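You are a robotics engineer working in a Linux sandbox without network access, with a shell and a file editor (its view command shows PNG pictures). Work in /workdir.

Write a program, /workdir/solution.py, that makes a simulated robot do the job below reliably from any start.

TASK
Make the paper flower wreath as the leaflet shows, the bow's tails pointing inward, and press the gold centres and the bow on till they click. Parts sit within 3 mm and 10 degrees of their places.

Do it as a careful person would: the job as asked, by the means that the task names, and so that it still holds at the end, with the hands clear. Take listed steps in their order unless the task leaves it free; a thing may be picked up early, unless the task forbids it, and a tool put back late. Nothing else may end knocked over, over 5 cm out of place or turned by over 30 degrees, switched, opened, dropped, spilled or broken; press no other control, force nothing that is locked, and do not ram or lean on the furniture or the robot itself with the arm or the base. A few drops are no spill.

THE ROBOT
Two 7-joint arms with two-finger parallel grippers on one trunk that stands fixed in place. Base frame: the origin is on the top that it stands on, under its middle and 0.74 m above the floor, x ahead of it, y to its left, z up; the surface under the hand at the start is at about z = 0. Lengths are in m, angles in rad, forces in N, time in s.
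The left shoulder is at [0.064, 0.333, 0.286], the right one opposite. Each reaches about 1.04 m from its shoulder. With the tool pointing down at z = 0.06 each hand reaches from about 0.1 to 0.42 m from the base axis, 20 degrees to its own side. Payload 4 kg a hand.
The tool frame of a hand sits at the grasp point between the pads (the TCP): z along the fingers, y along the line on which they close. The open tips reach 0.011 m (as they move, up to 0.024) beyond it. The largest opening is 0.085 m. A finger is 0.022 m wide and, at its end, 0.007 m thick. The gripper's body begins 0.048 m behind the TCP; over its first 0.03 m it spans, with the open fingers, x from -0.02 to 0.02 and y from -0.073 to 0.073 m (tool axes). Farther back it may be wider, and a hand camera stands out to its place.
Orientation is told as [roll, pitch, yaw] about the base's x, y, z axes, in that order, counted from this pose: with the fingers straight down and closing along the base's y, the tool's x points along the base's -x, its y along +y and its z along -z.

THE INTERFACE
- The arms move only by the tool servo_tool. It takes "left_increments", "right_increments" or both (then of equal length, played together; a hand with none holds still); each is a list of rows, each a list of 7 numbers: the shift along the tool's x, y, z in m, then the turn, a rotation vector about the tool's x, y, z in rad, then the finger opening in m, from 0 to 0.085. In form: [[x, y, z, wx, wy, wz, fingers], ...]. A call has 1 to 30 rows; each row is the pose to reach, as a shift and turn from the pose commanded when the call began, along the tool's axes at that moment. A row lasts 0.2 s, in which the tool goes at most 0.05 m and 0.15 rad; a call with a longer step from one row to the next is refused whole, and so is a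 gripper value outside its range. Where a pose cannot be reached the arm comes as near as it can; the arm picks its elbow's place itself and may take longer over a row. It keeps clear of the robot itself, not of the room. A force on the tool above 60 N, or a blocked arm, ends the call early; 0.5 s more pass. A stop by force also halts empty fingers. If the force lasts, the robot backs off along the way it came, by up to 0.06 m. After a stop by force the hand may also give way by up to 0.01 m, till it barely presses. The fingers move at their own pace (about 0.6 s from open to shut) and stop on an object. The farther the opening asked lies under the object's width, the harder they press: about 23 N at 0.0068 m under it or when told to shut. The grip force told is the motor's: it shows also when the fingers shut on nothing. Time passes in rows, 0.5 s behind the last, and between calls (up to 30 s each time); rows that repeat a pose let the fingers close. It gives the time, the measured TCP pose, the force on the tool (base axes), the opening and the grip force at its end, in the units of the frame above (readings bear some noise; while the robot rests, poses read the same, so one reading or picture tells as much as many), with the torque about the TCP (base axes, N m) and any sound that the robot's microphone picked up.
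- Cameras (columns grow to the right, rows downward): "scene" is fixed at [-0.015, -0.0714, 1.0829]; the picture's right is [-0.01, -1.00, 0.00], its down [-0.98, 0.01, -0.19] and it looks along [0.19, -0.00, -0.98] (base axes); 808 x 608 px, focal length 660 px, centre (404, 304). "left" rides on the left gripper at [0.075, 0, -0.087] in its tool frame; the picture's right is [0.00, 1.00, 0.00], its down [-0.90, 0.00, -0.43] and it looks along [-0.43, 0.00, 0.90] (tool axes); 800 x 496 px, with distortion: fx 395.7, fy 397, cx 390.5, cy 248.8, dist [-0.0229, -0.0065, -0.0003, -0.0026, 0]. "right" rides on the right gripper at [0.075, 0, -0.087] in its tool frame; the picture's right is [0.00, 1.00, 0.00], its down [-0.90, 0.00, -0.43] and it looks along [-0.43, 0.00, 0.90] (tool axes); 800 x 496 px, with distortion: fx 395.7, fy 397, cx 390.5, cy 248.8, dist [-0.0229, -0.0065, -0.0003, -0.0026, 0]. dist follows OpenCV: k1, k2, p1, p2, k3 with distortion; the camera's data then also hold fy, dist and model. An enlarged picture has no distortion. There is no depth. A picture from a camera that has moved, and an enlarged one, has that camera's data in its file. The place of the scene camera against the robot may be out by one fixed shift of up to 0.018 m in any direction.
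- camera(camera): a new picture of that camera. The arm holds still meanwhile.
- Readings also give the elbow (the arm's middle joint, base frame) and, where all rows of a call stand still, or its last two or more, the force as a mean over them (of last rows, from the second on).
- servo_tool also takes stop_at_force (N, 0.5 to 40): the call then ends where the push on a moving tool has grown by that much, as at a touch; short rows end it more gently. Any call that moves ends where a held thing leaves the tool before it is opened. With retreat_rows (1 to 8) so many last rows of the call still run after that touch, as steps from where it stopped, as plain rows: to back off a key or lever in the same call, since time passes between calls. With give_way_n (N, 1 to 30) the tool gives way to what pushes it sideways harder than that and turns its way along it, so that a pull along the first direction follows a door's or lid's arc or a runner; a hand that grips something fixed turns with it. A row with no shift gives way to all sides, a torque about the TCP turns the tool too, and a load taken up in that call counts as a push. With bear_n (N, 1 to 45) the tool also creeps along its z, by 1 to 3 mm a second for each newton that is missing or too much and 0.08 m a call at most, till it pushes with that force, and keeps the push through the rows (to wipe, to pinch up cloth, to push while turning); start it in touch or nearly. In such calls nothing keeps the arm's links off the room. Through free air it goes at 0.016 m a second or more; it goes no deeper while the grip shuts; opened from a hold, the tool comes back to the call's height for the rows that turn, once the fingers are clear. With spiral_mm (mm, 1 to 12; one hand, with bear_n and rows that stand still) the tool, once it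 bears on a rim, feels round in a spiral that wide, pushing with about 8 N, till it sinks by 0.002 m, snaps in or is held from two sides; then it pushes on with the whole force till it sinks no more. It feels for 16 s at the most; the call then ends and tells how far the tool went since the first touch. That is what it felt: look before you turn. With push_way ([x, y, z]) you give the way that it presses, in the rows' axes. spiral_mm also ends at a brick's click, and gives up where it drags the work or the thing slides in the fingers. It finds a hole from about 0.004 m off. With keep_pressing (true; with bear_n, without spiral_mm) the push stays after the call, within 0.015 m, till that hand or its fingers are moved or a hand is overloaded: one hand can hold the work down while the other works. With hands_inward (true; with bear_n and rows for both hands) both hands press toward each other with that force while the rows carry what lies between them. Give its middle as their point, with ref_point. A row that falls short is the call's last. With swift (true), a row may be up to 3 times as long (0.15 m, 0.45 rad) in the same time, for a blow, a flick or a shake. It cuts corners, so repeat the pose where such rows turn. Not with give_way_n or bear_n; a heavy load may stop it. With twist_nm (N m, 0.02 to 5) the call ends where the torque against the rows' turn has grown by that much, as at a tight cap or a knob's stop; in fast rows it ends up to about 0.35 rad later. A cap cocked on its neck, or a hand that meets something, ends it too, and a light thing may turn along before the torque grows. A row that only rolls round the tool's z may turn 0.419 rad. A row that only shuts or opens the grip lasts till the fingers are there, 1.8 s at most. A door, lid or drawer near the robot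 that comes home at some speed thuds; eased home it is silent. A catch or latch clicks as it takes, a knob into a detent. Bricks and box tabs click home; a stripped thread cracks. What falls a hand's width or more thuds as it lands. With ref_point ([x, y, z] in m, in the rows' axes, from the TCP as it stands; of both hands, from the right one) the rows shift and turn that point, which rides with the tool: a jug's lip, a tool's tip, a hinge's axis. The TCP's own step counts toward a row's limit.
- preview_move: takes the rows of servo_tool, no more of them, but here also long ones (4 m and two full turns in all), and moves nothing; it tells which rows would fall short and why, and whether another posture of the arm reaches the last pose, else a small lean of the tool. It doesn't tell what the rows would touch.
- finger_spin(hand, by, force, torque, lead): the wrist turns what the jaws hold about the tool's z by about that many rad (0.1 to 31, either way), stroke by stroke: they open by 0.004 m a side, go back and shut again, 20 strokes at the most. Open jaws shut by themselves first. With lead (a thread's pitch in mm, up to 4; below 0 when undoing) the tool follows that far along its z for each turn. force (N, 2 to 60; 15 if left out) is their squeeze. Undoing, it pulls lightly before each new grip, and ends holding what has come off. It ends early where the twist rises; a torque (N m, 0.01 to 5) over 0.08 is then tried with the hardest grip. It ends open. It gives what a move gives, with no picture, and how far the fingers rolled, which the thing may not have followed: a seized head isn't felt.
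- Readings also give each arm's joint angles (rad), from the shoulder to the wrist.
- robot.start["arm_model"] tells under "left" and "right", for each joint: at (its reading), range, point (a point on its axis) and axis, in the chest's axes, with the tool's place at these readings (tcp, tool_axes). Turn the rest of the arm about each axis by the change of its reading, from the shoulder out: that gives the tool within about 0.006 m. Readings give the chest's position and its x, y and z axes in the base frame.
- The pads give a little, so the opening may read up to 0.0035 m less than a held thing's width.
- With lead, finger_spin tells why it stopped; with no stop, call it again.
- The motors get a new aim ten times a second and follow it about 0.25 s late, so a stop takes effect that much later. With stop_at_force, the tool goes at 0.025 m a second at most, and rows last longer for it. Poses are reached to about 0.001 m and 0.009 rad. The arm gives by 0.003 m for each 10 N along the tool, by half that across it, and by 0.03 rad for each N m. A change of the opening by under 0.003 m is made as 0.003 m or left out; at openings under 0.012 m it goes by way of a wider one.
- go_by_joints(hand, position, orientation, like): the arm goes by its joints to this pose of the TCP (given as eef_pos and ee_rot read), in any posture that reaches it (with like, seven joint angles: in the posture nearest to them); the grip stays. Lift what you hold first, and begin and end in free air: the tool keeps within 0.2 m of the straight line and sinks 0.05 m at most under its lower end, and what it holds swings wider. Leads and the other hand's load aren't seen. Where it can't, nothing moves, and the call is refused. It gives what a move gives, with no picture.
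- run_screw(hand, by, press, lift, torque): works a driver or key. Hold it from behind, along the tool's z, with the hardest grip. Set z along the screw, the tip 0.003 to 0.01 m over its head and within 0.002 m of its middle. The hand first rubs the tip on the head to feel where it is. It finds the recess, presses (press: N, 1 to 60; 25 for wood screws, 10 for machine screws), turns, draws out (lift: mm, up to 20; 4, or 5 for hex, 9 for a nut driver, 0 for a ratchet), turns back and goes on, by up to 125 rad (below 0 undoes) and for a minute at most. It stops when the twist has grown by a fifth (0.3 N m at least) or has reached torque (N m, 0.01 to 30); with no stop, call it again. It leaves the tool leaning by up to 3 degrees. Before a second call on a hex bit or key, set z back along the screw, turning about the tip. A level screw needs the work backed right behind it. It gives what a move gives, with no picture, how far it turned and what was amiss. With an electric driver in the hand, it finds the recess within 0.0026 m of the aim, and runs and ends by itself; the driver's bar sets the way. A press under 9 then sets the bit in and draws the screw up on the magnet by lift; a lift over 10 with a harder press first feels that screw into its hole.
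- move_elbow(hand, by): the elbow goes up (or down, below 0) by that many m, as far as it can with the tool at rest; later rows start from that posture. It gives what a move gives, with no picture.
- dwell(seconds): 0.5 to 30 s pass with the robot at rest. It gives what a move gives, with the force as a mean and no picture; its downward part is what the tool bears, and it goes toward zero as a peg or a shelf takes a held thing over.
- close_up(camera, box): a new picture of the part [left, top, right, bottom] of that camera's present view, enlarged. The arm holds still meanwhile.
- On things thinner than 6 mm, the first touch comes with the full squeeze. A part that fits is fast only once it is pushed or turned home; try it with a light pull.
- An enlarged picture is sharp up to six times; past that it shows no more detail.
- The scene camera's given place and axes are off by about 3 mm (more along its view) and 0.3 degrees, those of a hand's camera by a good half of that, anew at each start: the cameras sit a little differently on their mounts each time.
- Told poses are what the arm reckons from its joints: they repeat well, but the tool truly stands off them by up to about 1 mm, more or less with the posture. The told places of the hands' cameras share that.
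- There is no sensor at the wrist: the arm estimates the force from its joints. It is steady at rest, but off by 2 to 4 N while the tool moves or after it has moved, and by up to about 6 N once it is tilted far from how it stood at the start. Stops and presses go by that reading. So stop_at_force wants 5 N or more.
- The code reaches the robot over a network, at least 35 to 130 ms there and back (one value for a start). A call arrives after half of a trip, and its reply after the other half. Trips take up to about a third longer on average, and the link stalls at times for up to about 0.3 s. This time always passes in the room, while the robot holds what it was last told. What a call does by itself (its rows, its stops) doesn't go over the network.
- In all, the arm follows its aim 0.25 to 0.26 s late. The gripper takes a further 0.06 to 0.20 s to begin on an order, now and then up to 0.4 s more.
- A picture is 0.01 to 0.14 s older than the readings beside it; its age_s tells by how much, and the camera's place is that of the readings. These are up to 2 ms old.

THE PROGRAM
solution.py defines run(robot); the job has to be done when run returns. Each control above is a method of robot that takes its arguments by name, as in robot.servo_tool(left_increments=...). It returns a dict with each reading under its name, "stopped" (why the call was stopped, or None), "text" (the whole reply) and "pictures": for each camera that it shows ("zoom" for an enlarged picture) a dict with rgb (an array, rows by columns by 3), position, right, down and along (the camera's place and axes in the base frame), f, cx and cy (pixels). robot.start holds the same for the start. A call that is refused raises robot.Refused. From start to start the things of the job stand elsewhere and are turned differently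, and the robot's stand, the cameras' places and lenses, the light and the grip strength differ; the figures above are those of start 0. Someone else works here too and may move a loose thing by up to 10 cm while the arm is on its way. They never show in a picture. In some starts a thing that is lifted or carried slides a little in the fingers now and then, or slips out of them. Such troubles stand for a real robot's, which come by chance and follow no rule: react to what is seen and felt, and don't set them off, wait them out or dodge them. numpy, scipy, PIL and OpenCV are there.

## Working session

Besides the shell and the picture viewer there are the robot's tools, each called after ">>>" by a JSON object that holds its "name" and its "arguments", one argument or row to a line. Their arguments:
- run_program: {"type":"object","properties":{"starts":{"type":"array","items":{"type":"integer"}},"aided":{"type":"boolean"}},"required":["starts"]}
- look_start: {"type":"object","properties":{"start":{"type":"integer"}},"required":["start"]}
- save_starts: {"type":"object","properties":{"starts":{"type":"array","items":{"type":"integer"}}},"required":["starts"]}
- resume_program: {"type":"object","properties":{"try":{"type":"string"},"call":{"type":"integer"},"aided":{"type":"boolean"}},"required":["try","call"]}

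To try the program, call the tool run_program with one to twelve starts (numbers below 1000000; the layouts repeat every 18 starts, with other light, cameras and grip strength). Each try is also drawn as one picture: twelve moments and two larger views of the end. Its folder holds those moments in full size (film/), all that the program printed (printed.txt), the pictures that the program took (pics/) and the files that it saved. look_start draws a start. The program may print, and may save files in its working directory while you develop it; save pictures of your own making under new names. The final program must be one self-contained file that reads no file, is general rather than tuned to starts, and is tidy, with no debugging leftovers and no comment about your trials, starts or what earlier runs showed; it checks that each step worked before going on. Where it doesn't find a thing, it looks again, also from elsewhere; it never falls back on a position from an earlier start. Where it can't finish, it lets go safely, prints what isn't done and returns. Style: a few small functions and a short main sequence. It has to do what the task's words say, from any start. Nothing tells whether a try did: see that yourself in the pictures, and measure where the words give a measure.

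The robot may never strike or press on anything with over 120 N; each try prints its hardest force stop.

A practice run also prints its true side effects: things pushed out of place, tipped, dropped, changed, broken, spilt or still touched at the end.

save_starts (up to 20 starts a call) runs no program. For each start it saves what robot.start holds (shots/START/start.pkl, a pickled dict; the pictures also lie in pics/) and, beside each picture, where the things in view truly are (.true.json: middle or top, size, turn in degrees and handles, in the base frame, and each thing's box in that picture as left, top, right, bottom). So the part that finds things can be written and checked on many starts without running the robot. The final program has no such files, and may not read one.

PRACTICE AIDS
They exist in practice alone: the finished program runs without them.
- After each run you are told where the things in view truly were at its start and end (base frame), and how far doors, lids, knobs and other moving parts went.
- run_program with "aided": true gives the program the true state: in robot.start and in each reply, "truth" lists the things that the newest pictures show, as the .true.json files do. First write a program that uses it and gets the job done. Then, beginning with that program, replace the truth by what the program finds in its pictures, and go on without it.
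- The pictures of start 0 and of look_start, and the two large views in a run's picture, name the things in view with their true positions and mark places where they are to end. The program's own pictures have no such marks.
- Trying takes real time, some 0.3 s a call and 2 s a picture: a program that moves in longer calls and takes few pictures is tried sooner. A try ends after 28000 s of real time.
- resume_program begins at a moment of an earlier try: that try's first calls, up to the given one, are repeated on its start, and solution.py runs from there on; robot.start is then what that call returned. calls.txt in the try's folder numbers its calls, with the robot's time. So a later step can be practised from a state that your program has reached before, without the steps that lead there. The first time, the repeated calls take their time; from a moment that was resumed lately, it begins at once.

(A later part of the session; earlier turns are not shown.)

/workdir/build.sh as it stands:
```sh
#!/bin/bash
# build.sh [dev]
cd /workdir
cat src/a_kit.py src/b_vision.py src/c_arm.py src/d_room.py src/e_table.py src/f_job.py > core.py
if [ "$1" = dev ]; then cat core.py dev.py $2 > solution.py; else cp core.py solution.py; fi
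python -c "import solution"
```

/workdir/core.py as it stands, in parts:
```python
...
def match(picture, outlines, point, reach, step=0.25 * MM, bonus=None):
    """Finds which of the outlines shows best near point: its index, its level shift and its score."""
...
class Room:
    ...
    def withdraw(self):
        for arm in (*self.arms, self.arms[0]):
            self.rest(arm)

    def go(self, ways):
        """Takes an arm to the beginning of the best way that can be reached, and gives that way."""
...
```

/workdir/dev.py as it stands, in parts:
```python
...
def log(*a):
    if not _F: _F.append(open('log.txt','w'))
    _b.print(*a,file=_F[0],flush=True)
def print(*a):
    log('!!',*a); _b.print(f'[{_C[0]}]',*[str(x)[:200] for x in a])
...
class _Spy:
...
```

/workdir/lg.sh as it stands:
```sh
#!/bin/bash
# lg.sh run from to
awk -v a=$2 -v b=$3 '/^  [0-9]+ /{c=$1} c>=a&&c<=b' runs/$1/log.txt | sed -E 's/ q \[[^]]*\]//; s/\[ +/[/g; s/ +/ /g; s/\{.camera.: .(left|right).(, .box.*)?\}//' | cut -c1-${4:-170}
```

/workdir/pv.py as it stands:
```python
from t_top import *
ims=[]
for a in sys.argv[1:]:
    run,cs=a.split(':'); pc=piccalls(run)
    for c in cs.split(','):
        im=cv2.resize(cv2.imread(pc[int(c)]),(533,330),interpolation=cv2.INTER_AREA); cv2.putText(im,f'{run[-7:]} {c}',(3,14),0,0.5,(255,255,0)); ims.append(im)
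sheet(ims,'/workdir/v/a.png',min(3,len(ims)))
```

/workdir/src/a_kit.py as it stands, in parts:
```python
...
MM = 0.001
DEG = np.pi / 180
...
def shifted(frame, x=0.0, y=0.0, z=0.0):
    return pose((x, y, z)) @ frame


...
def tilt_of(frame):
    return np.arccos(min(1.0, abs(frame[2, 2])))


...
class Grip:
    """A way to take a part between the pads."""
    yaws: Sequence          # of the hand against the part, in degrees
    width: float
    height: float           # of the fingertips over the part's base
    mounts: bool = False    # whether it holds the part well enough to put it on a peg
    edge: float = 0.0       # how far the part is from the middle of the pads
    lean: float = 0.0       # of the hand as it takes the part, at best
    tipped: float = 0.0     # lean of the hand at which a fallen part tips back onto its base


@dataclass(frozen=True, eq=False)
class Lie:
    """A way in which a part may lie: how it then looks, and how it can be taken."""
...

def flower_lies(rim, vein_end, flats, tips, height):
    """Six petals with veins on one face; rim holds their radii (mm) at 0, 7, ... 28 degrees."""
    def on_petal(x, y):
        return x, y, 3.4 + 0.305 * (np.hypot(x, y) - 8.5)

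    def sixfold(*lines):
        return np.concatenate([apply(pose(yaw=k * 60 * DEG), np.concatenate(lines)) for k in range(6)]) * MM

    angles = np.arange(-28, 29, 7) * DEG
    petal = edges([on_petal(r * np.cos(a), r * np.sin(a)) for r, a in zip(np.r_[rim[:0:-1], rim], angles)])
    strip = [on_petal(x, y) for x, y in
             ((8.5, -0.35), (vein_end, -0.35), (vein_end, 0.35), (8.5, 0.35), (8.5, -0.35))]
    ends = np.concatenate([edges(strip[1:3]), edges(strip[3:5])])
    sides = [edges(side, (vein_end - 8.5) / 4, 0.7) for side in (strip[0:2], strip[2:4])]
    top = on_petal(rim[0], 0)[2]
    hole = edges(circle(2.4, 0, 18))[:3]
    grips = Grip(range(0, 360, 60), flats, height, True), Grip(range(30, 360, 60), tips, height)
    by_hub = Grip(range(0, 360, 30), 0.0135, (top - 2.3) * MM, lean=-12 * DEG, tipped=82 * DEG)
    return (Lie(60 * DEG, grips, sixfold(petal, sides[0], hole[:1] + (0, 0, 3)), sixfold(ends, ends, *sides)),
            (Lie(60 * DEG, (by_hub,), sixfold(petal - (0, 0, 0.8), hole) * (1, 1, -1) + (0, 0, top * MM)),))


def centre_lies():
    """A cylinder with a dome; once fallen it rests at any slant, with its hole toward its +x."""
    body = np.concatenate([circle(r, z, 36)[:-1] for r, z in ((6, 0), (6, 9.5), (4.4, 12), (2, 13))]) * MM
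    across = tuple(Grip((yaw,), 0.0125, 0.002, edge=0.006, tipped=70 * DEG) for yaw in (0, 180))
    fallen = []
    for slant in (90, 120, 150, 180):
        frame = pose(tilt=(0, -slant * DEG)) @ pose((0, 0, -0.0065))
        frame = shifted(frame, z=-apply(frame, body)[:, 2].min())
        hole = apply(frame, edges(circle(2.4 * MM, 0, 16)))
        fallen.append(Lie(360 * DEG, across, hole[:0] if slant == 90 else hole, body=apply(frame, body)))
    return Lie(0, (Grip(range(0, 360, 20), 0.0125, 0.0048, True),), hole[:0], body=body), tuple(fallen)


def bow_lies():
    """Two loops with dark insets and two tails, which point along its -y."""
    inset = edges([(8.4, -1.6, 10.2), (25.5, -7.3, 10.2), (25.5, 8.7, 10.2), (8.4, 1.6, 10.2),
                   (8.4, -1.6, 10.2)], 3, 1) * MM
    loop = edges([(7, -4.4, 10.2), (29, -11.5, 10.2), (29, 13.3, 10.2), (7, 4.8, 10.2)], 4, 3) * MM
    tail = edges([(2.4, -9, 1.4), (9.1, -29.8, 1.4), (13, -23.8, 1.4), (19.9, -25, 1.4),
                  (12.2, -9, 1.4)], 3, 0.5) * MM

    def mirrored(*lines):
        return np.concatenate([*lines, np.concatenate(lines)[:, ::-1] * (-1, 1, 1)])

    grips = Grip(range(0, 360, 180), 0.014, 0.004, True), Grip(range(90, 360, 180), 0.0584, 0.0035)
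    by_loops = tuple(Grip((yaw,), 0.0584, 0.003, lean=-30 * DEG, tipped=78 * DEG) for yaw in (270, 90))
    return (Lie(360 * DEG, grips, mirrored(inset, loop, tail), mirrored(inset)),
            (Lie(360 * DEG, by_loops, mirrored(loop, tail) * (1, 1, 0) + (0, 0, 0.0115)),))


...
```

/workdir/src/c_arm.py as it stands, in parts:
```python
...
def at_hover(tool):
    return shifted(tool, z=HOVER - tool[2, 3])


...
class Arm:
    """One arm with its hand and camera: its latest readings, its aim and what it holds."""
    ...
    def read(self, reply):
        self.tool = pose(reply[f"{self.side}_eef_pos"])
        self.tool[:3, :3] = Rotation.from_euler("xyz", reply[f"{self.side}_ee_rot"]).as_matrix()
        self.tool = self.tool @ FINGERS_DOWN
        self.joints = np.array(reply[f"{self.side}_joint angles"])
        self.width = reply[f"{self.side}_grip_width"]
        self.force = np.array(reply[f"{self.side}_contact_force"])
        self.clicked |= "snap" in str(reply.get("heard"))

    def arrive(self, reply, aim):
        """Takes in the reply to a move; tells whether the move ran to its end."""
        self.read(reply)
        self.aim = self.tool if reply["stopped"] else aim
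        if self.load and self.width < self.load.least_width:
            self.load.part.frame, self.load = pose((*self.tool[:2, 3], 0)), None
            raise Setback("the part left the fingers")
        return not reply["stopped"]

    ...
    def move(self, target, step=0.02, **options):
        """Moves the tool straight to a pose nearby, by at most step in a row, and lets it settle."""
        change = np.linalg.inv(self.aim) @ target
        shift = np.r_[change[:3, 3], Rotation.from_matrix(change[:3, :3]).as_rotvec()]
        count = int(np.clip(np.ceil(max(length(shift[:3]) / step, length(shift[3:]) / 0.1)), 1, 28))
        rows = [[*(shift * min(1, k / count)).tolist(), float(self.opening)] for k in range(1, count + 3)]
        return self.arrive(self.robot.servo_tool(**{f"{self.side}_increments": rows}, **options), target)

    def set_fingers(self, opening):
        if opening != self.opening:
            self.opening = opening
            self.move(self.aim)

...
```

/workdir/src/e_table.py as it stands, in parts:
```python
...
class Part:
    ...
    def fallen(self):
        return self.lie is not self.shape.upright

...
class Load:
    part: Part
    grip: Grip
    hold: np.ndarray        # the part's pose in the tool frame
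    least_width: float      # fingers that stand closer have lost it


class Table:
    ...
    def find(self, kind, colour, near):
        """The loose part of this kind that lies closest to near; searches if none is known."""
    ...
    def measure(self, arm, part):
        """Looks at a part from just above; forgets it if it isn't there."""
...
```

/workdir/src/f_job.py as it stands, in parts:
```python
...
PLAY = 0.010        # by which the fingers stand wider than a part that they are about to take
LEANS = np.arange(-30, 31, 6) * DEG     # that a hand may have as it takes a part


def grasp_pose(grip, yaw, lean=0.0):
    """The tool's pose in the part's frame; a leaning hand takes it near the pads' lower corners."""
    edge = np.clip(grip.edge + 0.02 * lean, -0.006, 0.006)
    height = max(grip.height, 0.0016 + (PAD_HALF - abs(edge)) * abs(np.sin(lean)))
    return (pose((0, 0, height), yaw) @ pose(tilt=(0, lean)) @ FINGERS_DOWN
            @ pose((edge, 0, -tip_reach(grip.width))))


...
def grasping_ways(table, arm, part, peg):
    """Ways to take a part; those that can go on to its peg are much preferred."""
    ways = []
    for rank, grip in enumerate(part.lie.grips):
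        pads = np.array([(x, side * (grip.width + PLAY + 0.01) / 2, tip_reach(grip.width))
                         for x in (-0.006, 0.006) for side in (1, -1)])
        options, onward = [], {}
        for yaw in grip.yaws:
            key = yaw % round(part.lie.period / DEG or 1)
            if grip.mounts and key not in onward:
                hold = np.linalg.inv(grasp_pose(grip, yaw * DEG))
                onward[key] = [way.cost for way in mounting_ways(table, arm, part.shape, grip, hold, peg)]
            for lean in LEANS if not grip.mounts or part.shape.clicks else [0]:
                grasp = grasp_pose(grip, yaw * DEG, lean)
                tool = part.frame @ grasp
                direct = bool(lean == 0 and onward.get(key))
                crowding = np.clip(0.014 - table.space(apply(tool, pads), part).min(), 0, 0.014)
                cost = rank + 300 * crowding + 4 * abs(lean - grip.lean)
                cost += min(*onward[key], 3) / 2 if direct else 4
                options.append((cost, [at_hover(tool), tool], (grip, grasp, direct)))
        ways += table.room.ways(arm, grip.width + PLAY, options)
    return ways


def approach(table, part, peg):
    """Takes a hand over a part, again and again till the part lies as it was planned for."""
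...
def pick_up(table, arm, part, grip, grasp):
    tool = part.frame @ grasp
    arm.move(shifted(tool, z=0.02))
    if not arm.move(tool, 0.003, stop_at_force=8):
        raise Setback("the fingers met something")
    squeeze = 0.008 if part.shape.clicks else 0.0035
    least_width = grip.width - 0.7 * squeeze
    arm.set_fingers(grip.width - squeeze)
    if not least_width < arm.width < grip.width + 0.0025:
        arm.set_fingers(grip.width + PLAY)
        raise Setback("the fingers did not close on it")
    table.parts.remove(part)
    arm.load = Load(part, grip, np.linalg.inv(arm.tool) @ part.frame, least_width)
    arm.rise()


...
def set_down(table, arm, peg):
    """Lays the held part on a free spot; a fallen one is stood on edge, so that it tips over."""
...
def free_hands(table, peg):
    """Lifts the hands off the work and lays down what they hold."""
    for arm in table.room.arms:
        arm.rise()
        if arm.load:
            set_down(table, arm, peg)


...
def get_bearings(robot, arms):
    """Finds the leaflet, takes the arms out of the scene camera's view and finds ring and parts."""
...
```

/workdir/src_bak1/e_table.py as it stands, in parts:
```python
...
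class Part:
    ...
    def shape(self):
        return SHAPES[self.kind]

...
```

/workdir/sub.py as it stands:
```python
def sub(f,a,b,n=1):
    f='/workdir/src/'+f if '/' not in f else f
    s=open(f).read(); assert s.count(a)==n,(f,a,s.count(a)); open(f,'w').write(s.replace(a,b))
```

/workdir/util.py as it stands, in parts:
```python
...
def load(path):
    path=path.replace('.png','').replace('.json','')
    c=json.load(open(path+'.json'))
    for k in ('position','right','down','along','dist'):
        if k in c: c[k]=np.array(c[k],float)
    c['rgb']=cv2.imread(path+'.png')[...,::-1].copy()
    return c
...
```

```bash
cd /workdir && python - <<'EOF'
import glob,re,collections
import numpy as np
gs=[]
for f in glob.glob('runs/012_*/log.txt')+glob.glob('runs/01[3-9]_*/log.txt'):
    for l in open(f):
        m=re.match(r'\s+(\d+) t\d+ (se|go) .* w ([\d.]+) g ([-\d.]+)',l)
        if m: gs.append((float(m[4]),float(m[3]),f[5:-8],int(m[1])))
g=np.array([x[0] for x in gs])
print(np.histogram(g,[-1,0.15,0.25,0.35,0.5,0.8,1.2,2,3,4,6,9,14,20,40]))
print([x for x in gs if 0.35<=x[0]<4 and x[2].startswith('012')][:60])
EOF
./lg.sh 018_start1 284 330 150 | cut -c1-150
```

```text
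(array([2390,  157,    6,    4,    5,    2,    7,   13,   12,   62,  419,
        517,  255,  390]), array([-1.  ,  0.15,  0.25,  0.35,  0.5 ,  0.8 ,  1.2 ,  2.  ,  3.  ,
        4.  ,  6.  ,  9.  , 14.  , 20.  , 40.  ]))
[]
 284 close_up 
 rough (214.5,-204.3,0.0) yaw 126.0 tilt 0.0 -> (212.7,-204.7,0.0) yaw 126.0 tilt 0.0 0.26
 exact (210.8,-205.5,-1.0) yaw 126.4 tilt 5.3 0.0
 rough (214.5,-204.3,0.0) yaw 126.0 tilt 0.0 -> (214.4,-204.1,0.0) yaw 126.0 tilt 0.0 0.8
!! bow lie 1
 285 t483 se r [217.9 -201.2 43.2] [0.1 -29.9 -143.8] w 68.6 g 0.1 F [1.0, 0.5, -0.8] 
 286 t486 se r [217.7 -201.4 23.7] [0.1 -29.9 -143.8] w 68.6 g 0.1 F [0.6, -0.1, -1.1] 
 287 t487 se r [217.8 -201.3 24. ] [0.1 -29.9 -143.8] w 56.9 g 20.3 F [0.7, -0.1, -0.8] 
 288 t490 se r [217.5 -201.6 75. ] [0.1 -29.9 -143.8] w 56.9 g 19.7 F [1.2, -0.5, -2.8] 
!! width 0.0569 lean 30
 289 t493 go r [320.6 -259.5 220.2] [-0.2 -0.1 -167. ] w 56.9 g 20.3 F [0.7, 0.2, -1.1] 
 290 t498 go r [183.3 -245.3 145.7] [51.4 -18.1 60. ] w 56.9 g 20.1 F [1.7, 0.6, -2.6] 
 291 t503 go r [245.7 -226. 101.6] [38. 68.1 -53.5] w 56.9 g 20.2 F [1.9, 2.1, 0.5] 
 292 t504 go r [200. -207.2 74.4] [0.7 78. -89.1] w 56.9 g 19.4 F [3.0, 0.3, 0.9] 
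 way right cost 3.1 clear [115.274 29.174 30.975] 
 293 t506 se r [200. -207. 48.3] [0.7 78. -89.3] w 56.9 g 20.2 F [2.0, 2.5, 1.2] 
 294 t508 se r [200.3 -207.1 33.9] [0.4 77.6 -89.5] w 56.9 g 20.1 F [1.8, 2.9, 3.5] 
 295 t510 se r [200.3 -207. 33.8] [0.8 77.5 -89.2] w 79.6 g 0.1 F [1.6, 2.3, 4.9] 
 296 t512 se r [199.6 -208. 74.7] [1.4 78.1 -88.6] w 79.6 g 0.0 F [1.9, 1.0, 0.3] 
 297 t516 go r [265.4 -279.1 180.9] [58.2 -24.9 53.7] w 79.6 g 0.0 F [1.9, 1.0, -1.1] 
 298 t520 go r [360.3 -328.6 420. ] [0. -0.1 179.9] w 79.6 g 0.1 F [1.0, -0.1, -0.6] 
 299 t522 go r [320.4 -479.2 419.9] [0. 0.1 150.1] w 79.6 g 0.1 F [0.8, -0.1, -0.6] 
 300 t524 go l [414.2 25.5 277.9] [-0.9 0. 132.4] w 24.6 g 0.0 F [0.0, 0.7, 1.3] 
 301 t527 go l [199.6 -220.4 75.2] [0.1 0. 90.1] w 24.6 g 0.1 F [0.1, 0.8, 1.7] 
 way left cost 0.7 clear [216.535 129.371 38.913] width 0.014 direct True
 302 camera 
 rough (400.0,-112.0,0.0) yaw 0.0 tilt 0.0 -> (394.6,-106.4,0.0) yaw 0.0 tilt 0.0 0.14
 rough (200.0,-220.0,0.0) yaw -90.0 tilt 0.0 -> (187.6,-206.3,0.0) yaw 156.0 tilt 0.0 0.12
 303 close_up 
 rough (187.6,-206.3,0.0) yaw 156.0 tilt 0.0 -> (187.2,-202.0,0.0) yaw 147.0 tilt 0.0 0.12
 exact (183.9,-194.1,-10.4) yaw 158.1 tilt 25.1 0.0
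 rough (187.6,-206.3,0.0) yaw 156.0 tilt 0.0 -> (187.3,-202.6,-0.0) yaw 165.0 tilt 0.0 0.16
!! bow it is not where it was seen
 304 camera {'camera': 'scene'}
 rough (205.0,-192.0,0.0) yaw 0.0 tilt 0.0 -> (203.3,-185.1,0.0) yaw 21.0 tilt 0.0 0.24
 305 t530 go l [189.7 -206.2 240. ] [0.1 0.1 90.2] w 24.6 g 0.0 F [0.3, -0.1, 0.0] 
 way left cost 0.1 clear [327.024 120.626 48.661] 
 306 camera 
 rough (201.9,-184.0,0.0) yaw 0.0 tilt 0.0 -> (201.3,-190.1,0.0) yaw -0.0 tilt 0.0 0.2
 307 t533 go l [390.7 45.7 351.9] [-0.2 0.2 132.4] w 24.6 g 0.0 F [-0.2, -0.2, 1.2] 
 308 t536 go l [358.5 302.9 420. ] [0.2 -0.1 175.2] w 24.6 g 0.1 F [-0.5, 0.0, 1.8] 
 309 t538 go r [229.4 -410.2 225.6] [-0.1 -20. 150.2] w 79.6 g 0.1 F [1.4, -0.1, -2.3] 
 way right cost 0.9 clear [266.103 65.349 120.079] 
 310 camera 
 rough (198.0,-174.0,0.0) yaw 0.0 tilt 0.0 -> (200.3,-176.7,0.0) yaw -177.0 tilt 0.0 0.26
 311 t541 go r [90.2 -409.2 226.2] [-0.1 -19.9 120. ] w 79.6 g 0.0 F [0.4, -0.6, -0.9] 
 way right cost 1.7 clear [390.38 26.964 21.054] 
 312 camera 
 rough (305.0,-169.0,0.0) yaw 0.0 tilt 0.0 -> (299.4,-170.2,0.0) yaw 0.0 tilt 0.0 0.29
 rough (256.0,-97.0,0.0) yaw 0.0 tilt 0.0 -> (264.7,-94.5,0.0) yaw 0.0 tilt 0.0 0.29
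 313 t545 go r [340.1 -369.6 240. ] [-0.2 0. -149.9] w 79.6 g 0.1 F [1.1, 0.2, -0.5] 
 way right cost 0.3 clear [186.748 156.499 175.251] 
 314 camera 
 rough (192.0,-184.0,0.0) yaw 0.0 tilt 0.0 -> (181.1,-176.7,0.0) yaw 162.0 tilt 0.0 0.17
 315 t548 go r [320.3 -478.9 419.8] [-0.1 0.1 150.1] w 79.6 g 0.0 F [1.2, 0.3, -0.2] 
 316 t551 go l [281.9 20.1 240.1] [0. 0.2 150.2] w 24.6 g 0.0 F [0.8, 1.0, 1.8] 
 way left cost 0.2 clear [251.908 96.413 204.371] 
 317 camera 
 rough (197.0,-196.0,0.0) yaw 0.0 tilt 0.0 -> (200.5,-187.0,0.0) yaw -15.0 tilt 0.0 0.24
 318 t554 go l [70.7 12.5 225.5] [-0.1 -20. -180. ] w 24.6 g 0.0 F [0.6, 0.3, 1.6] 
 way left cost 0.9 clear [381.89 97.098 38.511] 
 319 camera 
 320 t557 go l [275.9 94.1 317.4] [6.8 -8.9 174. ] w 24.6 g 0.0 F [-0.7, 0.4, 0.7] 
 321 t560 go l [358.6 303.2 420.4] [0.1 0. 175. ] w 24.6 g 0.1 F [0.5, 0.2, 0.8] 
 322 t562 go r [270.2 -250.5 312.5] [-0.6 -9.9 -164.5] w 79.6 g 0.0 F [0.6, -0.3, -0.8] 
 323 t565 go r [90.3 -220.3 225.8] [0. -20.1 -120.1] w 79.6 g 0.0 F [1.4, -0.3, -2.4] 
 way right cost 1.2 clear [390.631 153.956 42.539] 
 324 camera 
 325 t569 go r [299.7 -185.7 212.8] [-5.2 0.1 -149.5] w 79.6 g 0.1 F [0.4, 0.2, -0.7] 
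 326 t571 go r [493.7 -422.1 225.9] [-0.1 20.1 -180. ] w 79.6 g 0.3 F [0.8, 0.2, -0.5] 
 way right cost 1.1 clear [73.897 93.268 274.73 ] 
 327 camera 
 328 t576 go r [320.5 -478.8 420.3] [-0.1 -0.1 150.1] w 79.6 g 0.1 F [0.2, 0.5, -1.6] 
 329 t578 go l [300.4 144.6 326.7] [-0.2 -0.2 162.7] w 24.6 g 0.0 F [1.2, 0.9, 1.3] 
 330 t580 go l [155.6 68.4 239.8] [-0.2 -0.1 149.8] w 24.6 g 0.1 F [0.0, 0.4, 2.7] 
 way left cost 0.3 clear [364.695 80.276 110.68 ] 
```

```bash
cd /workdir && python pv.py 018_start1:284,302,303,306,314,317
```

```text
(no output)
```

View /workdir/v/a.png

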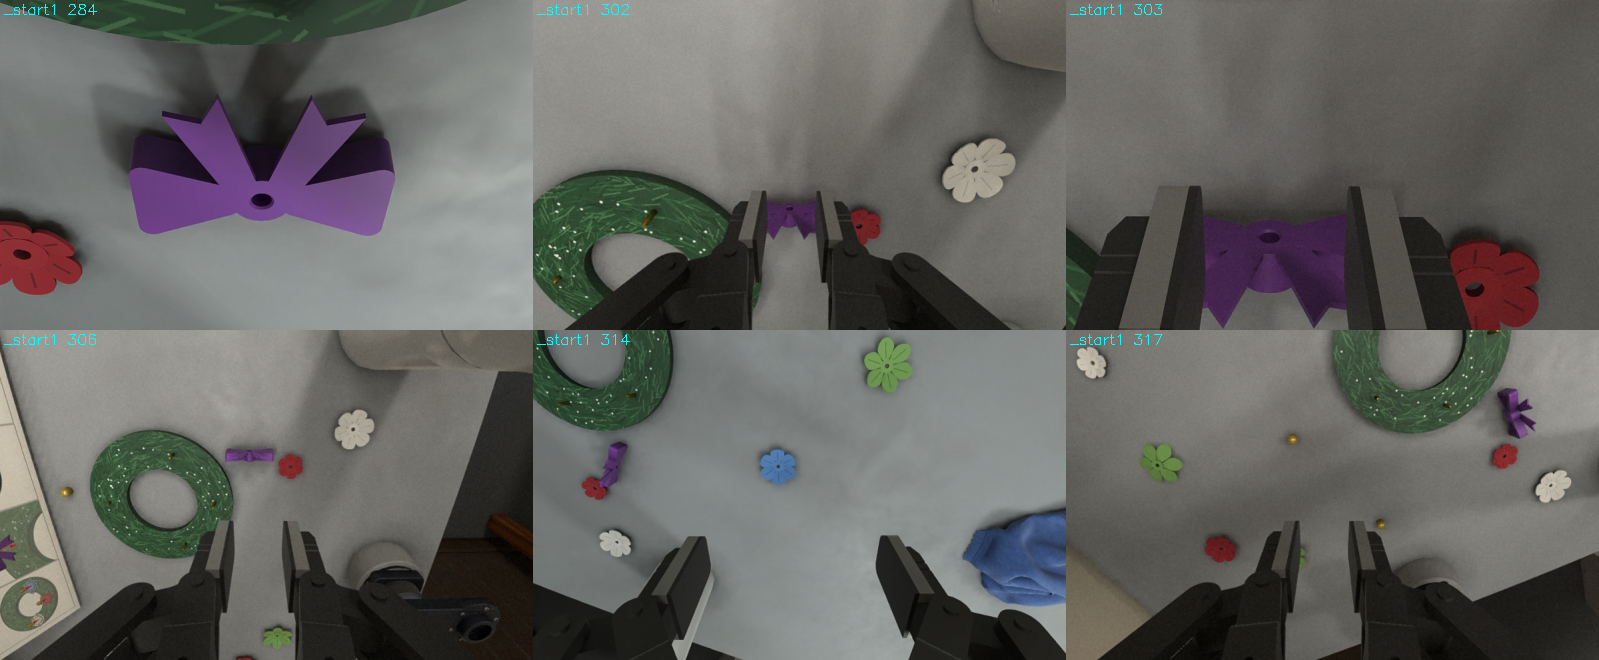

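```bash
cd /workdir && python - <<'EOF'
from sub import sub
sub('a_kit.py','''    height: float           # of the fingertips over the part's base
    mounts: bool = False    # whether it holds the part well enough to put it on a peg
    edge: float = 0.0       # how far the part is from the middle of the pads
    lean: float = 0.0       # of the hand as it takes the part, at best
    tipped: float = 0.0     # lean of the hand at which a fallen part tips back onto its base
''','''    height: float           # of the fingertips over the part's base
    squeeze: float          # by which the fingers are told to stand closer than the width
    leans: Sequence         # of the hand as it takes the part, in degrees; the best comes first
    mounts: bool = False    # whether it holds the part well enough to put it on a peg
    edge: float = 0.0       # how far the part is from the middle of the pads
    sink: float = 0.0       # by which the hand aims lower, so that the fingertips bear on the part
    tipped: float = 0.0     # lean of the hand at which a fallen part tips back onto its base
''')
sub('a_kit.py','''def flower_lies(''','''GENTLE, FIRM = 0.0035, 0.008
ANY_LEAN = sorted(range(-30, 31, 6), key=abs)


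def flower_lies(''')
sub('a_kit.py','''    grips = Grip(range(0, 360, 60), flats, height, True), Grip(range(30, 360, 60), tips, height)
    by_hub = Grip(range(0, 360, 30), 0.0135, (top - 2.3) * MM, lean=-12 * DEG, tipped=82 * DEG)
''','''    grips = (Grip(range(0, 360, 60), flats, height, GENTLE, [0], mounts=True),
             Grip(range(30, 360, 60), tips, height, GENTLE, ANY_LEAN))
    by_hub = Grip(range(0, 360, 30), 0.0135, (top - 2.3) * MM, 0.002, [-8], edge=-0.006, sink=0.0022,
                  tipped=86 * DEG)
''')
sub('a_kit.py','''    across = tuple(Grip((yaw,), 0.0125, 0.002, edge=0.006, tipped=70 * DEG) for yaw in (0, 180))
''','''    across = tuple(Grip([yaw], 0.0125, 0.002, FIRM, ANY_LEAN, edge=0.006, tipped=70 * DEG) for yaw in (0, 180))
''')
sub('a_kit.py','''    return Lie(0, (Grip(range(0, 360, 20), 0.0125, 0.0048, True),), hole[:0], body=body), tuple(fallen)
''','''    grip = Grip(range(0, 360, 20), 0.0125, 0.0048, FIRM, ANY_LEAN, mounts=True)
    return Lie(0, (grip,), hole[:0], body=body), tuple(fallen)
''')
sub('a_kit.py','''    grips = Grip(range(0, 360, 180), 0.014, 0.004, True), Grip(range(90, 360, 180), 0.0584, 0.0035)
    by_loops = tuple(Grip((yaw,), 0.0584, 0.003, lean=-30 * DEG, tipped=78 * DEG) for yaw in (270, 90))
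''','''    grips = (Grip([0, 180], 0.014, 0.004, FIRM, ANY_LEAN, mounts=True),
             Grip([90, 270], 0.0584, 0.0035, FIRM, ANY_LEAN))
    by_loops = Grip([270], 0.0584, 0.003, FIRM, sorted(ANY_LEAN), tipped=78 * DEG)
''')
sub('a_kit.py','(Lie(360 * DEG, by_loops, mirrored','(Lie(360 * DEG, (by_loops,), mirrored')
sub('f_job.py','''LEANS = np.arange(-30, 31, 6) * DEG     # that a hand may have as it takes a part
''','')
sub('f_job.py','''            for lean in LEANS if not grip.mounts or part.shape.clicks else [0]:
                grasp = grasp_pose(grip, yaw * DEG, lean)
''','''            for lean in grip.leans:
                grasp = grasp_pose(grip, yaw * DEG, lean * DEG)
''')
sub('f_job.py','4 * abs(lean - grip.lean)','4 * abs(lean - grip.leans[0]) * DEG')
sub('f_job.py','''    squeeze = 0.008 if part.shape.clicks else 0.0035
    least_width = grip.width - 0.7 * squeeze
    arm.set_fingers(grip.width - squeeze)
    if not least_width < arm.width < grip.width + 0.0025:
''','''    if grip.sink:
        arm.move(shifted(tool, z=-grip.sink))
    arm.set_fingers(grip.width - grip.squeeze)
    if not arm.gripping or arm.width > grip.width + 0.0025:
''')
sub('f_job.py','np.linalg.inv(arm.tool) @ part.frame, least_width)','np.linalg.inv(arm.tool) @ part.frame)')
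sub('e_table.py','''    least_width: float      # fingers that stand closer have lost it
''','')
sub('c_arm.py','''        self.force = np.array''','''        self.gripping = reply[f"{self.side}_grasp_force"] > 0.7
        self.force = np.array''')
sub('c_arm.py','if self.load and self.width < self.load.least_width:','if self.load and not self.gripping:')
EOF
cat > x3.py <<'EOF'

# experiment: tip parts over, then right them again
def run(robot):
    from dataclasses import replace
    robot=_Spy(robot)
    arms=[Arm(robot,'left'),Arm(robot,'right')]
    table=get_bearings(robot,arms)
    for kind,colour,g,pl,lean in (('small','blue',1,-30,80),('leaf','green',1,-30,80),('large','red',1,-30,80),('small','white',1,-30,80),('large','white',1,-30,80),('bow','purple',0,-30,80),('centre','gold',0,-24,65)):
        try:
            part=table.find(kind,colour,table.ring[:3,3])
            grip=part.lie.grips[g]
            for _ in range(2):
                ways=[]
                for arm in arms:
                    opts=[(0,[at_hover(part.frame@grasp_pose(grip,y*DEG,pl*DEG)),part.frame@grasp_pose(grip,y*DEG,pl*DEG)],(grip,grasp_pose(grip,y*DEG,pl*DEG),False)) for y in grip.yaws]
                    ways+=table.room.ways(arm,grip.width+PLAY,opts)
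                way=table.room.go(ways); table.measure(way.arm,part)
            pick_up(table,way.arm,part,grip,way.choice[1])
            part.lie=part.shape.fallen[0]; way.arm.load.grip=replace(grip,tipped=lean*DEG); set_down(table,way.arm,'red')
        except (Setback,ValueError) as e:
            print(kind,'not tipped',e); free_hands(table,'red'); continue
        for n in range(4):
            try:
                free_hands(table,'red')
                part=table.find(kind,colour,part.place)
                arm,grip,grasp,direct=approach(table,part,'red')
                print(kind,'lie',(part.shape.upright,*part.shape.fallen).index(part.lie))
                if not part.fallen: break
                pick_up(table,arm,part,grip,grasp); print('width',arm.width,'lean',round(tilt_of(arm.tool)/DEG))
                set_down(table,arm,'red')
            except Setback as e:
                print(kind,e)
                if 'nowhere' in str(e): break
    table.room.withdraw()
EOF
./build.sh dev x3.py
```

```text
(no output)
```

>>> {"name": "run_program", "arguments": {
  "starts": [1,4,9],
  "aided": true
}}

```text
start 1: the program ran to its end; ended at 884 s after 458 calls; force stops 0; side effects: none; picture: runs/021_start1/film.png
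truly, at the start (base frame, m): wreath ring middle [0.32, -0.12, 0.012], turned -90.0 degrees; leaf rosette middle [0.131, -0.085, 0.005], turned 100.0 degrees; large white flower middle [0.075, -0.217, 0.004], turned -104.0 degrees; small white flower middle [0.486, 0.204, 0.003], turned 7.0 degrees; leaf rosette middle [0.464, -0.419, 0.005], turned 165.0 degrees; large red flower middle [0.4, -0.31, 0.004], turned 144.0 degrees; small red flower middle [0.149, -0.169, 0.003], turned 157.0 degrees; leaf rosette middle [0.155, 0.157, 0.005], turned -29.0 degrees; large blue flower middle [0.3, -0.37, 0.004], turned -88.0 degrees; small blue flower middle [0.332, 0.19, 0.003], turned -18.0 degrees; gold flower centre middle [0.137, 0.012, 0.006], turned -137.0 degrees; gold flower centre middle [0.301, 0.056, 0.006], turned 156.0 degrees; gold flower centre middle [0.449, -0.133, 0.006], turned 77.0 degrees; purple paper bow middle [0.334, -0.485, 0.006], turned 23.0 degrees; wreath leaflet middle [0.58, -0.129, 0.133], turned -93.0 degrees
truly, at the end (base frame, m): wreath ring middle [0.32, -0.12, 0.012], turned -90.0 degrees; leaf rosette middle [0.214, -0.045, 0.005], turned 168.0 degrees; large white flower middle [0.36, 0.124, 0.004], turned -78.0 degrees; small white flower middle [0.615, 0.255, 0.003], turned -164.0 degrees; leaf rosette middle [0.464, -0.419, 0.005], turned 165.0 degrees; large red flower middle [0.399, 0.25, 0.004], turned 80.0 degrees; small red flower middle [0.149, -0.169, 0.003], turned 157.0 degrees; leaf rosette middle [0.155, 0.157, 0.005], turned -29.0 degrees; large blue flower middle [0.3, -0.37, 0.004], turned -88.0 degrees; small blue flower middle [0.462, 0.276, 0.003], turned -122.0 degrees; gold flower centre middle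 [0.139, 0.013, 0.006], turned -129.0 degrees; gold flower centre middle [0.301, 0.056, 0.006], turned 156.0 degrees; gold flower centre middle [0.542, 0.221, 0.006], turned 12.0 degrees; purple paper bow middle [0.194, 0.028, 0.006], turned -29.0 degrees
[43] small lie 1
[48] width 0.0125 lean 8
[65] small lie 0
[96] leaf lie 1
[101] width 0.0133 lean 8
[114] leaf it is not where it was seen
[117] leaf lie 0
[149] large lie 1
[154] large the part left the fingers
[166] large lie 1
[171] width 0.0129 lean 8
[184] large it is not where it was seen
[187] large lie 0
[219] small lie 1
[224] small the part left the fingers
[234] small lie 1
[239] small the part left the fingers
[249] small lie 1
[254] width 0.014 lean 8
[269] small it is not where it was seen
[305] large lie 1
[310] width 0.0129 lean 8
[326] large lie 0
[353] bow it is not where it was seen
[363] bow lie 1
[367] width 0.0569 lean 0
[382] bow it is not where it was seen
[393] bow lie 1
[397] width 0.0569 lean 30
[438] centre lie 1
[442] width 0.0121 lean 0
[457] centre lie 0

start 4: the program crashed; ended at 622 s after 328 calls; force stops 0; side effects: wre bow is still touched; picture: runs/021_start4/film.png
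truly, at the start (base frame, m): wreath ring middle [0.262, -0.013, 0.012], turned -90.0 degrees; leaf rosette middle [0.318, 0.398, 0.005], turned 153.0 degrees; large white flower middle [0.402, -0.009, 0.004], turned -87.0 degrees; small white flower middle [0.405, 0.078, 0.003], turned -87.0 degrees; leaf rosette middle [0.072, -0.102, 0.005], turned -33.0 degrees; large red flower middle [0.334, 0.148, 0.004], turned 54.0 degrees; small red flower middle [0.311, -0.148, 0.003], turned -1.0 degrees; leaf rosette middle [0.193, 0.362, 0.005], turned 60.0 degrees; large blue flower middle [0.438, -0.255, 0.004], turned -149.0 degrees; small blue flower middle [0.04, 0.192, 0.003], turned 134.0 degrees; gold flower centre middle [0.251, 0.221, 0.006], turned -75.0 degrees; gold flower centre middle [0.132, 0.182, 0.006], turned 109.0 degrees; gold flower centre middle [0.356, -0.18, 0.006], turned 100.0 degrees; purple paper bow middle [0.131, -0.214, 0.006], turned -133.0 degrees; wreath leaflet middle [0.551, 0.03, 0.133], turned -90.0 degrees
truly, at the end (base frame, m): wreath ring middle [0.262, -0.013, 0.012], turned -90.0 degrees; leaf rosette middle [0.318, 0.398, 0.005], turned 153.0 degrees; large white flower middle [0.402, -0.01, 0.004], turned -87.0 degrees; small white flower middle [0.407, -0.01, 0.009], turned 5.0 degrees; leaf rosette middle [0.372, 0.343, 0.005], turned -160.0 degrees; small red flower middle [0.311, -0.148, 0.003], turned -1.0 degrees; leaf rosette middle [0.193, 0.362, 0.005], turned 60.0 degrees; large blue flower middle [0.438, -0.255, 0.004], turned -149.0 degrees; small blue flower middle [0.52, -0.336, 0.003], turned 77.0 degrees; gold flower centre middle [0.251, 0.221, 0.006], turned -75.0 degrees; gold flower centre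 middle [0.132, 0.182, 0.006], turned 109.0 degrees; gold flower centre middle [0.356, -0.18, 0.006], turned 100.0 degrees; purple paper bow middle [0.166, -0.175, 0.093], turned -133.0 degrees; wreath leaflet middle [0.551, 0.03, 0.133], turned -90.0 degrees
[45] small lie 1
[50] width 0.0141 lean 8
[64] small it is not where it was seen
[72] small lie 1
[77] small the part left the fingers
[89] small lie 1
[94] width 0.0133 lean 8
[136] leaf lie 1
[141] width 0.0133 lean 8
[159] leaf lie 0
[191] large lie 1
[196] width 0.0141 lean 8
[209] large it is not where it was seen
[217] large lie 1
[222] width 0.0129 lean 8
[240] large it is not where it was seen
[274] small lie 1
[279] small the part left the fingers
[291] small lie 1
[296] width 0.0141 lean 8
[296] small no arm can get there
[296] small no arm can get there
[296] small no arm can get there
[304] large not tipped the part left the fingers
[324] bow not tipped no arm can get there
Traceback (most recent call last):
  File "solution.py", line 1368, in run
    part.lie=part.shape.fallen[0]; way.arm.load.grip=replace(grip,tipped=lean*DEG); set_down(table,way.arm,'red')
                                                                                    ~~~~~~~~^^^^^^^^^^^^^^^^^^^^^
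  File "solution.py", line 1137, in set_down
    part.frame = table.room.go(table.room.ways(arm, opening, options)).choice
                 ~~~~~~~~~~~~~^^^^^^^^^^^^^^^^^^^^^^^^^^^^^^^^^^^^^^^^
  File "solution.py", line 1338, in _go2
    w=_go(s,ways); c=s.clearance(w.arm,w.joints,w.opening,s.other(w.arm).spheres())[:,:3].min(0)
  File "solution.py", line 856, in go
    raise Setback("no arm can get there")
<run_path>.Setback: no arm can get there

During handling of the above exception, another exception occurred:

Traceback (most recent call last):
  File "solution.py", line 1370, in run
    print(kind,'not tipped',e); free_hands(table,'red'); continue
                                ~~~~~~~~~~^^^^^^^^^^^^^
  File "solution.py", line 1229, in free_hands
    set_down(table, arm, peg)
    ~~~~~~~~^^^^^^^^^^^^^^^^^
  File "solution.py", line 1137, in set_down
    part.frame = table.room.go(table.room.ways(arm, opening, options)).choice
                 ~~~~~~~~~~~~~^^^^^^^^^^^^^^^^^^^^^^^^^^^^^^^^^^^^^^^^
  File "solution.py", line 1338, in _go2
    w=_go(s,ways); c=s.clearance(w.arm,w.joints,w.opening,s.other(w.arm).spheres())[:,:3].min(0)
  File "solution.py", line 856, in go
    raise Setback("no arm can get there")
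<run_path>.Setback: no arm can get there

start 9: the program ran to its end; ended at 844 s after 410 calls; force stops 0; side effects: none; picture: runs/021_start9/film.png
truly, at the start (base frame, m): wreath ring middle [0.27, -0.07, 0.012], turned -90.0 degrees; leaf rosette middle [0.159, 0.1, 0.005], turned 25.0 degrees; large white flower middle [0.321, -0.21, 0.004], turned 39.0 degrees; small white flower middle [0.415, -0.035, 0.003], turned -77.0 degrees; leaf rosette middle [0.109, -0.189, 0.005], turned 109.0 degrees; large red flower middle [0.298, 0.066, 0.004], turned 8.0 degrees; small red flower middle [0.138, -0.275, 0.003], turned 46.0 degrees; leaf rosette middle [0.32, 0.262, 0.005], turned -5.0 degrees; large blue flower middle [0.184, -0.382, 0.004], turned -92.0 degrees; small blue flower middle [0.006, 0.168, 0.003], turned 131.0 degrees; gold flower centre middle [0.44, 0.204, 0.006], turned 101.0 degrees; gold flower centre middle [0.435, -0.141, 0.006], turned -161.0 degrees; gold flower centre middle [0.347, -0.408, 0.006], turned 100.0 degrees; purple paper bow middle [0.314, -0.307, 0.006], turned 129.0 degrees; wreath leaflet middle [0.559, -0.04, 0.133], turned -91.0 degrees; blue snowflake t-shirt middle [0.326, -0.746, 0.024], its own corners (two of the hem, then the upper outer ends) [[0.302, -0.731, 0.002], [0.248, -0.704, 0.003], [0.264, -0.688, 0.004], [0.394, -0.769, 0.001]], the middle of its top edge [0.292, -0.631, 0.002], 26% lying open
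truly, at the end (base frame, m): wreath ring middle [0.27, -0.07, 0.012], turned -90.0 degrees; leaf rosette middle [0.159, 0.1, 0.005], turned 25.0 degrees; large white flower middle [0.459, -0.421, 0.004], turned -34.0 degrees; small white flower middle [0.395, -0.439, 0.003], turned 135.0 degrees; leaf rosette middle [0.14, -0.16, 0.005], turned -59.0 degrees; large red flower middle [0.469, 0.29, 0.004], turned -71.0 degrees; small red flower middle [0.138, -0.275, 0.003], turned 46.0 degrees; leaf rosette middle [0.32, 0.262, 0.005], turned -5.0 degrees; large blue flower middle [0.184, -0.382, 0.004], turned -92.0 degrees; small blue flower middle [0.103, 0.249, 0.003], turned 21.0 degrees; gold flower centre middle [0.435, -0.141, 0.006], turned -161.0 degrees; gold flower centre middle [0.347, -0.408, 0.006], turned 100.0 degrees; purple paper bow middle [0.213, 0.231, 0.006], turned -149.0 degrees
[46] small lie 1
[51] width 0.0128 lean 8
[68] small it is not where it was seen
[74] small no arm can get there
[80] small no arm can get there
[113] leaf lie 1
[118] width 0.0141 lean 8
[134] leaf lie 0
[164] large lie 1
[169] width 0.0141 lean 8
[185] large it is not where it was seen
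[193] large lie 1
[198] width 0.0141 lean 8
[210] large it is not where it was seen
[248] small lie 1
[253] width 0.0128 lean 8
[270] small lie 0
[304] large lie 1
[309] width 0.0141 lean 8
[311] large the part left the fingers
[320] large lie 1
[325] width 0.0128 lean 8
[341] large lie 0
[370] bow it is not where it was seen
[378] bow lie 1
[382] width 0.0561 lean 30
[403] bow lie 0
[408] centre not tipped it is not where it was seen
```

```bash
cd /workdir && awk '/^  [0-9]+ /{c=$1} (c>=288&&c<=297)||(c>=316&&c<=328)' runs/021_start4/log.txt | cut -c1-260; grep -h REFUSED runs/02[01]*/log.txt | cut -c1-330
```

```text
  288 t554 se l [365.7 140.2  75. ] [-0.2  0.  93.2] w 23.2 g 0.1 F [-0.8, -0.3, 0.5] q [0.55 0.5  0.   2.12 0.   0.53 0.96] 
  289 t556 go l [365.8 143.1  74.6] [ 0.  -7.8 92.8] w 23.2 g 0.0 F [0.3, 0.3, -0.5] q [ 0.62  0.54 -0.02  2.04  0.19  0.66  0.72] 
    way left cost 4.1 clear [ 49.175  73.005 250.781] width 0.0135 direct False
  290 camera {'camera': 'left'}
    rough (366.0,140.7,0.0) yaw -27.0 tilt 0.0 -> (366.0,140.7,0.0) yaw -27.0 tilt 0.0 0.72
  291 close_up {'camera': 'left', 'box': [304, 172, 477, 279]}
    rough (366.0,140.7,0.0) yaw -27.0 tilt 0.0 -> (366.4,138.4,0.0) yaw -27.0 tilt 0.0 0.45
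    exact (366.2,136.5,2.5) yaw -24.5 tilt 5.5 0.0
    rough (366.0,140.7,0.0) yaw -27.0 tilt 0.0 -> (366.3,141.0,0.0) yaw -27.0 tilt 0.0 0.79
!! small lie 1
  292 t558 se l [365.3 143.9  48.1] [ 0.  -7.8 92.8] w 23.2 g 0.1 F [-0.1, 1.1, 0.3] q [ 0.63  0.6  -0.01  2.06  0.21  0.58  0.71] 
  293 t560 se l [365.9 143.5  28.3] [ 0.  -7.8 92.8] w 23.2 g 0.0 F [-0.1, 1.1, 0.7] q [0.64 0.65 0.   2.07 0.22 0.52 0.7 ] 
  294 t561 se l [366.1 143.6  27.1] [ 0.  -7.8 92.8] w 23.2 g 0.3 F [0.3, 1.2, 2.6] q [ 0.63  0.65 -0.    2.07  0.22  0.52  0.69] 
  295 t563 se l [366.1 142.9  28.5] [-0.1 -8.1 92.8] w 14.1 g 7.5 F [-0.8, 0.0, 6.0] q [0.64 0.65 0.   2.06 0.22 0.53 0.69] 
  296 t565 se l [365.8 143.5  75.3] [-0.1 -8.2 92.8] w 14.1 g 7.2 F [-0.6, 0.3, -0.4] q [ 0.62  0.54 -0.02  2.04  0.2   0.67  0.71] 
!! width 0.0141 lean 8
!! small no arm can get there
!! small no arm can get there
!! small no arm can get there
  297 t585 go l [396.6 -13.7  74.8] [  0.2 -29.9   2.9] w 14.1 g 7.3 F [-1.7, 1.1, 0.9] q [ 1.09  0.64 -0.    2.02  1.13  0.53  0.99] 
    way left cost 0.6 clear [ 31.74   88.438 159.761] width 0.048 direct False
  316 t608 se r [ 142.1 -216.5   48.6] [   0.   -29.9 -132.6] w 24.3 g 0.0 F [0.7, -1.1, 2.7] q [ 0.86  0.62 -0.03  2.36 -0.02  0.68 -0.04] 
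  317 t611 se r [ 142.1 -216.6   28.3] [   0.   -29.9 -132.5] w 24.3 g 0.1 F [0.5, -1.0, 3.5] q [ 0.86  0.69 -0.03  2.37 -0.02  0.6  -0.04] 
  318 t612 se r [ 142.1 -216.6   28.3] [   0.   -29.9 -132.5] w 13.7 g 15.5 F [0.6, -0.9, 3.7] q [ 0.86  0.69 -0.03  2.37 -0.02  0.6  -0.04] 
  319 t614 se r [ 142.1 -216.5   74.7] [   0.   -29.9 -132.6] w 13.7 g 15.0 F [1.0, -0.4, -0.8] q [ 0.85  0.54 -0.04  2.35 -0.02  0.78 -0.04] 
320 go_by_joints REFUSED it found no way there; nothing moved {'hand': 'right', 'position': [0.15372812798939628, -0.13080423508587347, 0.11511041852221465], 'orientation': [0.6495765174500033, 1.2040940211766595, 0.10660329515274847], 'like': [0.5450729105905
  321 t617 go r [ 173.1 -181.2  116. ] [  -0.4  -15.6 -132.5] w 13.7 g 15.9 F [-0.5, -1.5, 0.3] q [ 0.84  0.29 -0.05  2.35 -0.01  0.78 -0.05] 
322 go_by_joints REFUSED it found no way there; nothing moved {'hand': 'right', 'position': [0.10450987919957391, -0.15149381513671117, 0.0832742574140442], 'orientation': [0.36406301028870597, 1.1651151799731205, -0.17213787908154526], 'like': [0.080485727723
323 go_by_joints REFUSED it found no way there; nothing moved {'hand': 'right', 'position': [0.1327163553573453, -0.19567020841624044, 0.07500000000000001], 'orientation': [-8.881784197001252e-15, 1.3962634015954638, -0.5235987755983089], 'like': [0.4114156275
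324 go_by_joints REFUSED it found no way there; nothing moved {'hand': 'right', 'position': [0.10397243958841662, -0.180008843945614, 0.07942520728644575], 'orientation': [-0.0013369048552697555, 1.146263659953064, -0.0012874233337531573], 'like': [-0.00220139
!! bow not tipped no arm can get there
325 go_by_joints REFUSED it found no way there; nothing moved {'hand': 'right', 'position': [0.11271635535734523, -0.15567020841624019, 0.07500000000000018], 'orientation': [4.996003610813204e-16, 1.3962634015954638, -0.5235987755982991], 'like': [0.5450729105
326 go_by_joints REFUSED it found no way there; nothing moved {'hand': 'right', 'position': [0.10450987919957391, -0.15149381513671117, 0.0832742574140442], 'orientation': [0.36406301028870597, 1.1651151799731205, -0.17213787908154526], 'like': [0.080485727723
327 go_by_joints REFUSED it found no way there; nothing moved {'hand': 'right', 'position': [0.1327163553573453, -0.19567020841624044, 0.07500000000000001], 'orientation': [-8.881784197001252e-15, 1.3962634015954638, -0.5235987755983089], 'like': [0.4114156275
328 go_by_joints REFUSED it found no way there; nothing moved {'hand': 'right', 'position': [0.10397243958841662, -0.180008843945614, 0.07942520728644575], 'orientation': [-0.0013369048552697555, 1.146263659953064, -0.0012874233337531573], 'like': [-0.00220139
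320 go_by_joints REFUSED it found no way there; nothing moved {'hand': 'right', 'position': [0.15372812798939628, -0.13080423508587347, 0.11511041852221465], 'orientation': [0.6495765174500033, 1.2040940211766595, 0.10660329515274847], 'like': [0.5450729105905965, 1.0862393355514577, 0.6000000000000001, 2.1916402582959282, -0.84
322 go_by_joints REFUSED it found no way there; nothing moved {'hand': 'right', 'position': [0.10450987919957391, -0.15149381513671117, 0.0832742574140442], 'orientation': [0.36406301028870597, 1.1651151799731205, -0.17213787908154526], 'like': [0.08048572772300266, 1.0271807826202703, 0.0, 2.3443109385306133, -0.719219593421284
323 go_by_joints REFUSED it found no way there; nothing moved {'hand': 'right', 'position': [0.1327163553573453, -0.19567020841624044, 0.07500000000000001], 'orientation': [-8.881784197001252e-15, 1.3962634015954638, -0.5235987755983089], 'like': [0.4114156275937306, 1.3206958850505472, 0.6000000000000001, 2.13334220989195, -0.7
324 go_by_joints REFUSED it found no way there; nothing moved {'hand': 'right', 'position': [0.10397243958841662, -0.180008843945614, 0.07942520728644575], 'orientation': [-0.0013369048552697555, 1.146263659953064, -0.0012874233337531573], 'like': [-0.002201390737322839, 1.1146793339835677, -0.6000000000000001, 2.115944997851082
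325 go_by_joints REFUSED it found no way there; nothing moved {'hand': 'right', 'position': [0.11271635535734523, -0.15567020841624019, 0.07500000000000018], 'orientation': [4.996003610813204e-16, 1.3962634015954638, -0.5235987755982991], 'like': [0.5450729105905965, 1.3362393355514577, 0.6000000000000001, 2.1916402582959282, -0
326 go_by_joints REFUSED it found no way there; nothing moved {'hand': 'right', 'position': [0.10450987919957391, -0.15149381513671117, 0.0832742574140442], 'orientation': [0.36406301028870597, 1.1651151799731205, -0.17213787908154526], 'like': [0.08048572772300266, 1.0271807826202703, 0.0, 2.3443109385306133, -0.719219593421284
327 go_by_joints REFUSED it found no way there; nothing moved {'hand': 'right', 'position': [0.1327163553573453, -0.19567020841624044, 0.07500000000000001], 'orientation': [-8.881784197001252e-15, 1.3962634015954638, -0.5235987755983089], 'like': [0.4114156275937306, 1.3206958850505472, 0.6000000000000001, 2.13334220989195, -0.7
328 go_by_joints REFUSED it found no way there; nothing moved {'hand': 'right', 'position': [0.10397243958841662, -0.180008843945614, 0.07942520728644575], 'orientation': [-0.0013369048552697555, 1.146263659953064, -0.0012874233337531573], 'like': [-0.002201390737322839, 1.1146793339835677, -0.6000000000000001, 2.115944997851082
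37 go_by_joints REFUSED it found no way there; nothing moved {'hand': 'right', 'position': [0.14000000000000024, 0.24000000000000063, 0.07499999999999962], 'orientation': [-3.885780586188048e-16, 2.220446049250313e-16, 0.5235987755982983], 'like': [1.1306632691684255, 0.9428104187647364, -0.6000000000000001, 1.306342004189876, 0
38 go_by_joints REFUSED it found no way there; nothing moved {'hand': 'right', 'position': [0.1399999999999999, 0.240000000000001, 0.07499999999999996], 'orientation': [2.220446049250313e-16, 0.0, -2.617993877991494], 'like': [1.130746700338987, 0.9430422197860295, -0.6000000000000001, 1.30579528627546, 0.5520563313516087, 1.057
64 go_by_joints REFUSED it found no way there; nothing moved {'hand': 'right', 'position': [0.14000000000000024, 0.24000000000000063, 0.07499999999999962], 'orientation': [-3.885780586188048e-16, 2.220446049250313e-16, 0.5235987755982983], 'like': [1.1306632691684255, 0.9428104187647364, -0.6000000000000001, 1.306342004189876, 0
65 go_by_joints REFUSED it found no way there; nothing moved {'hand': 'right', 'position': [0.1399999999999999, 0.240000000000001, 0.07499999999999996], 'orientation': [2.220446049250313e-16, 0.0, -2.617993877991494], 'like': [1.130746700338987, 0.9430422197860295, -0.6000000000000001, 1.30579528627546, 0.5520563313516087, 1.057
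384 go_by_joints REFUSED it found no way there; nothing moved {'hand': 'right', 'position': [0.4370691353987086, -0.3363482238119866, 0.1309559041453239], 'orientation': [-0.7017763832255659, 1.1985755249061265, 1.4177888442203515], 'like': [0.8442407428617056, 0.9498396339896988, 0.0, 2.254284344489804, 1.3283748231738448, 1.27
```

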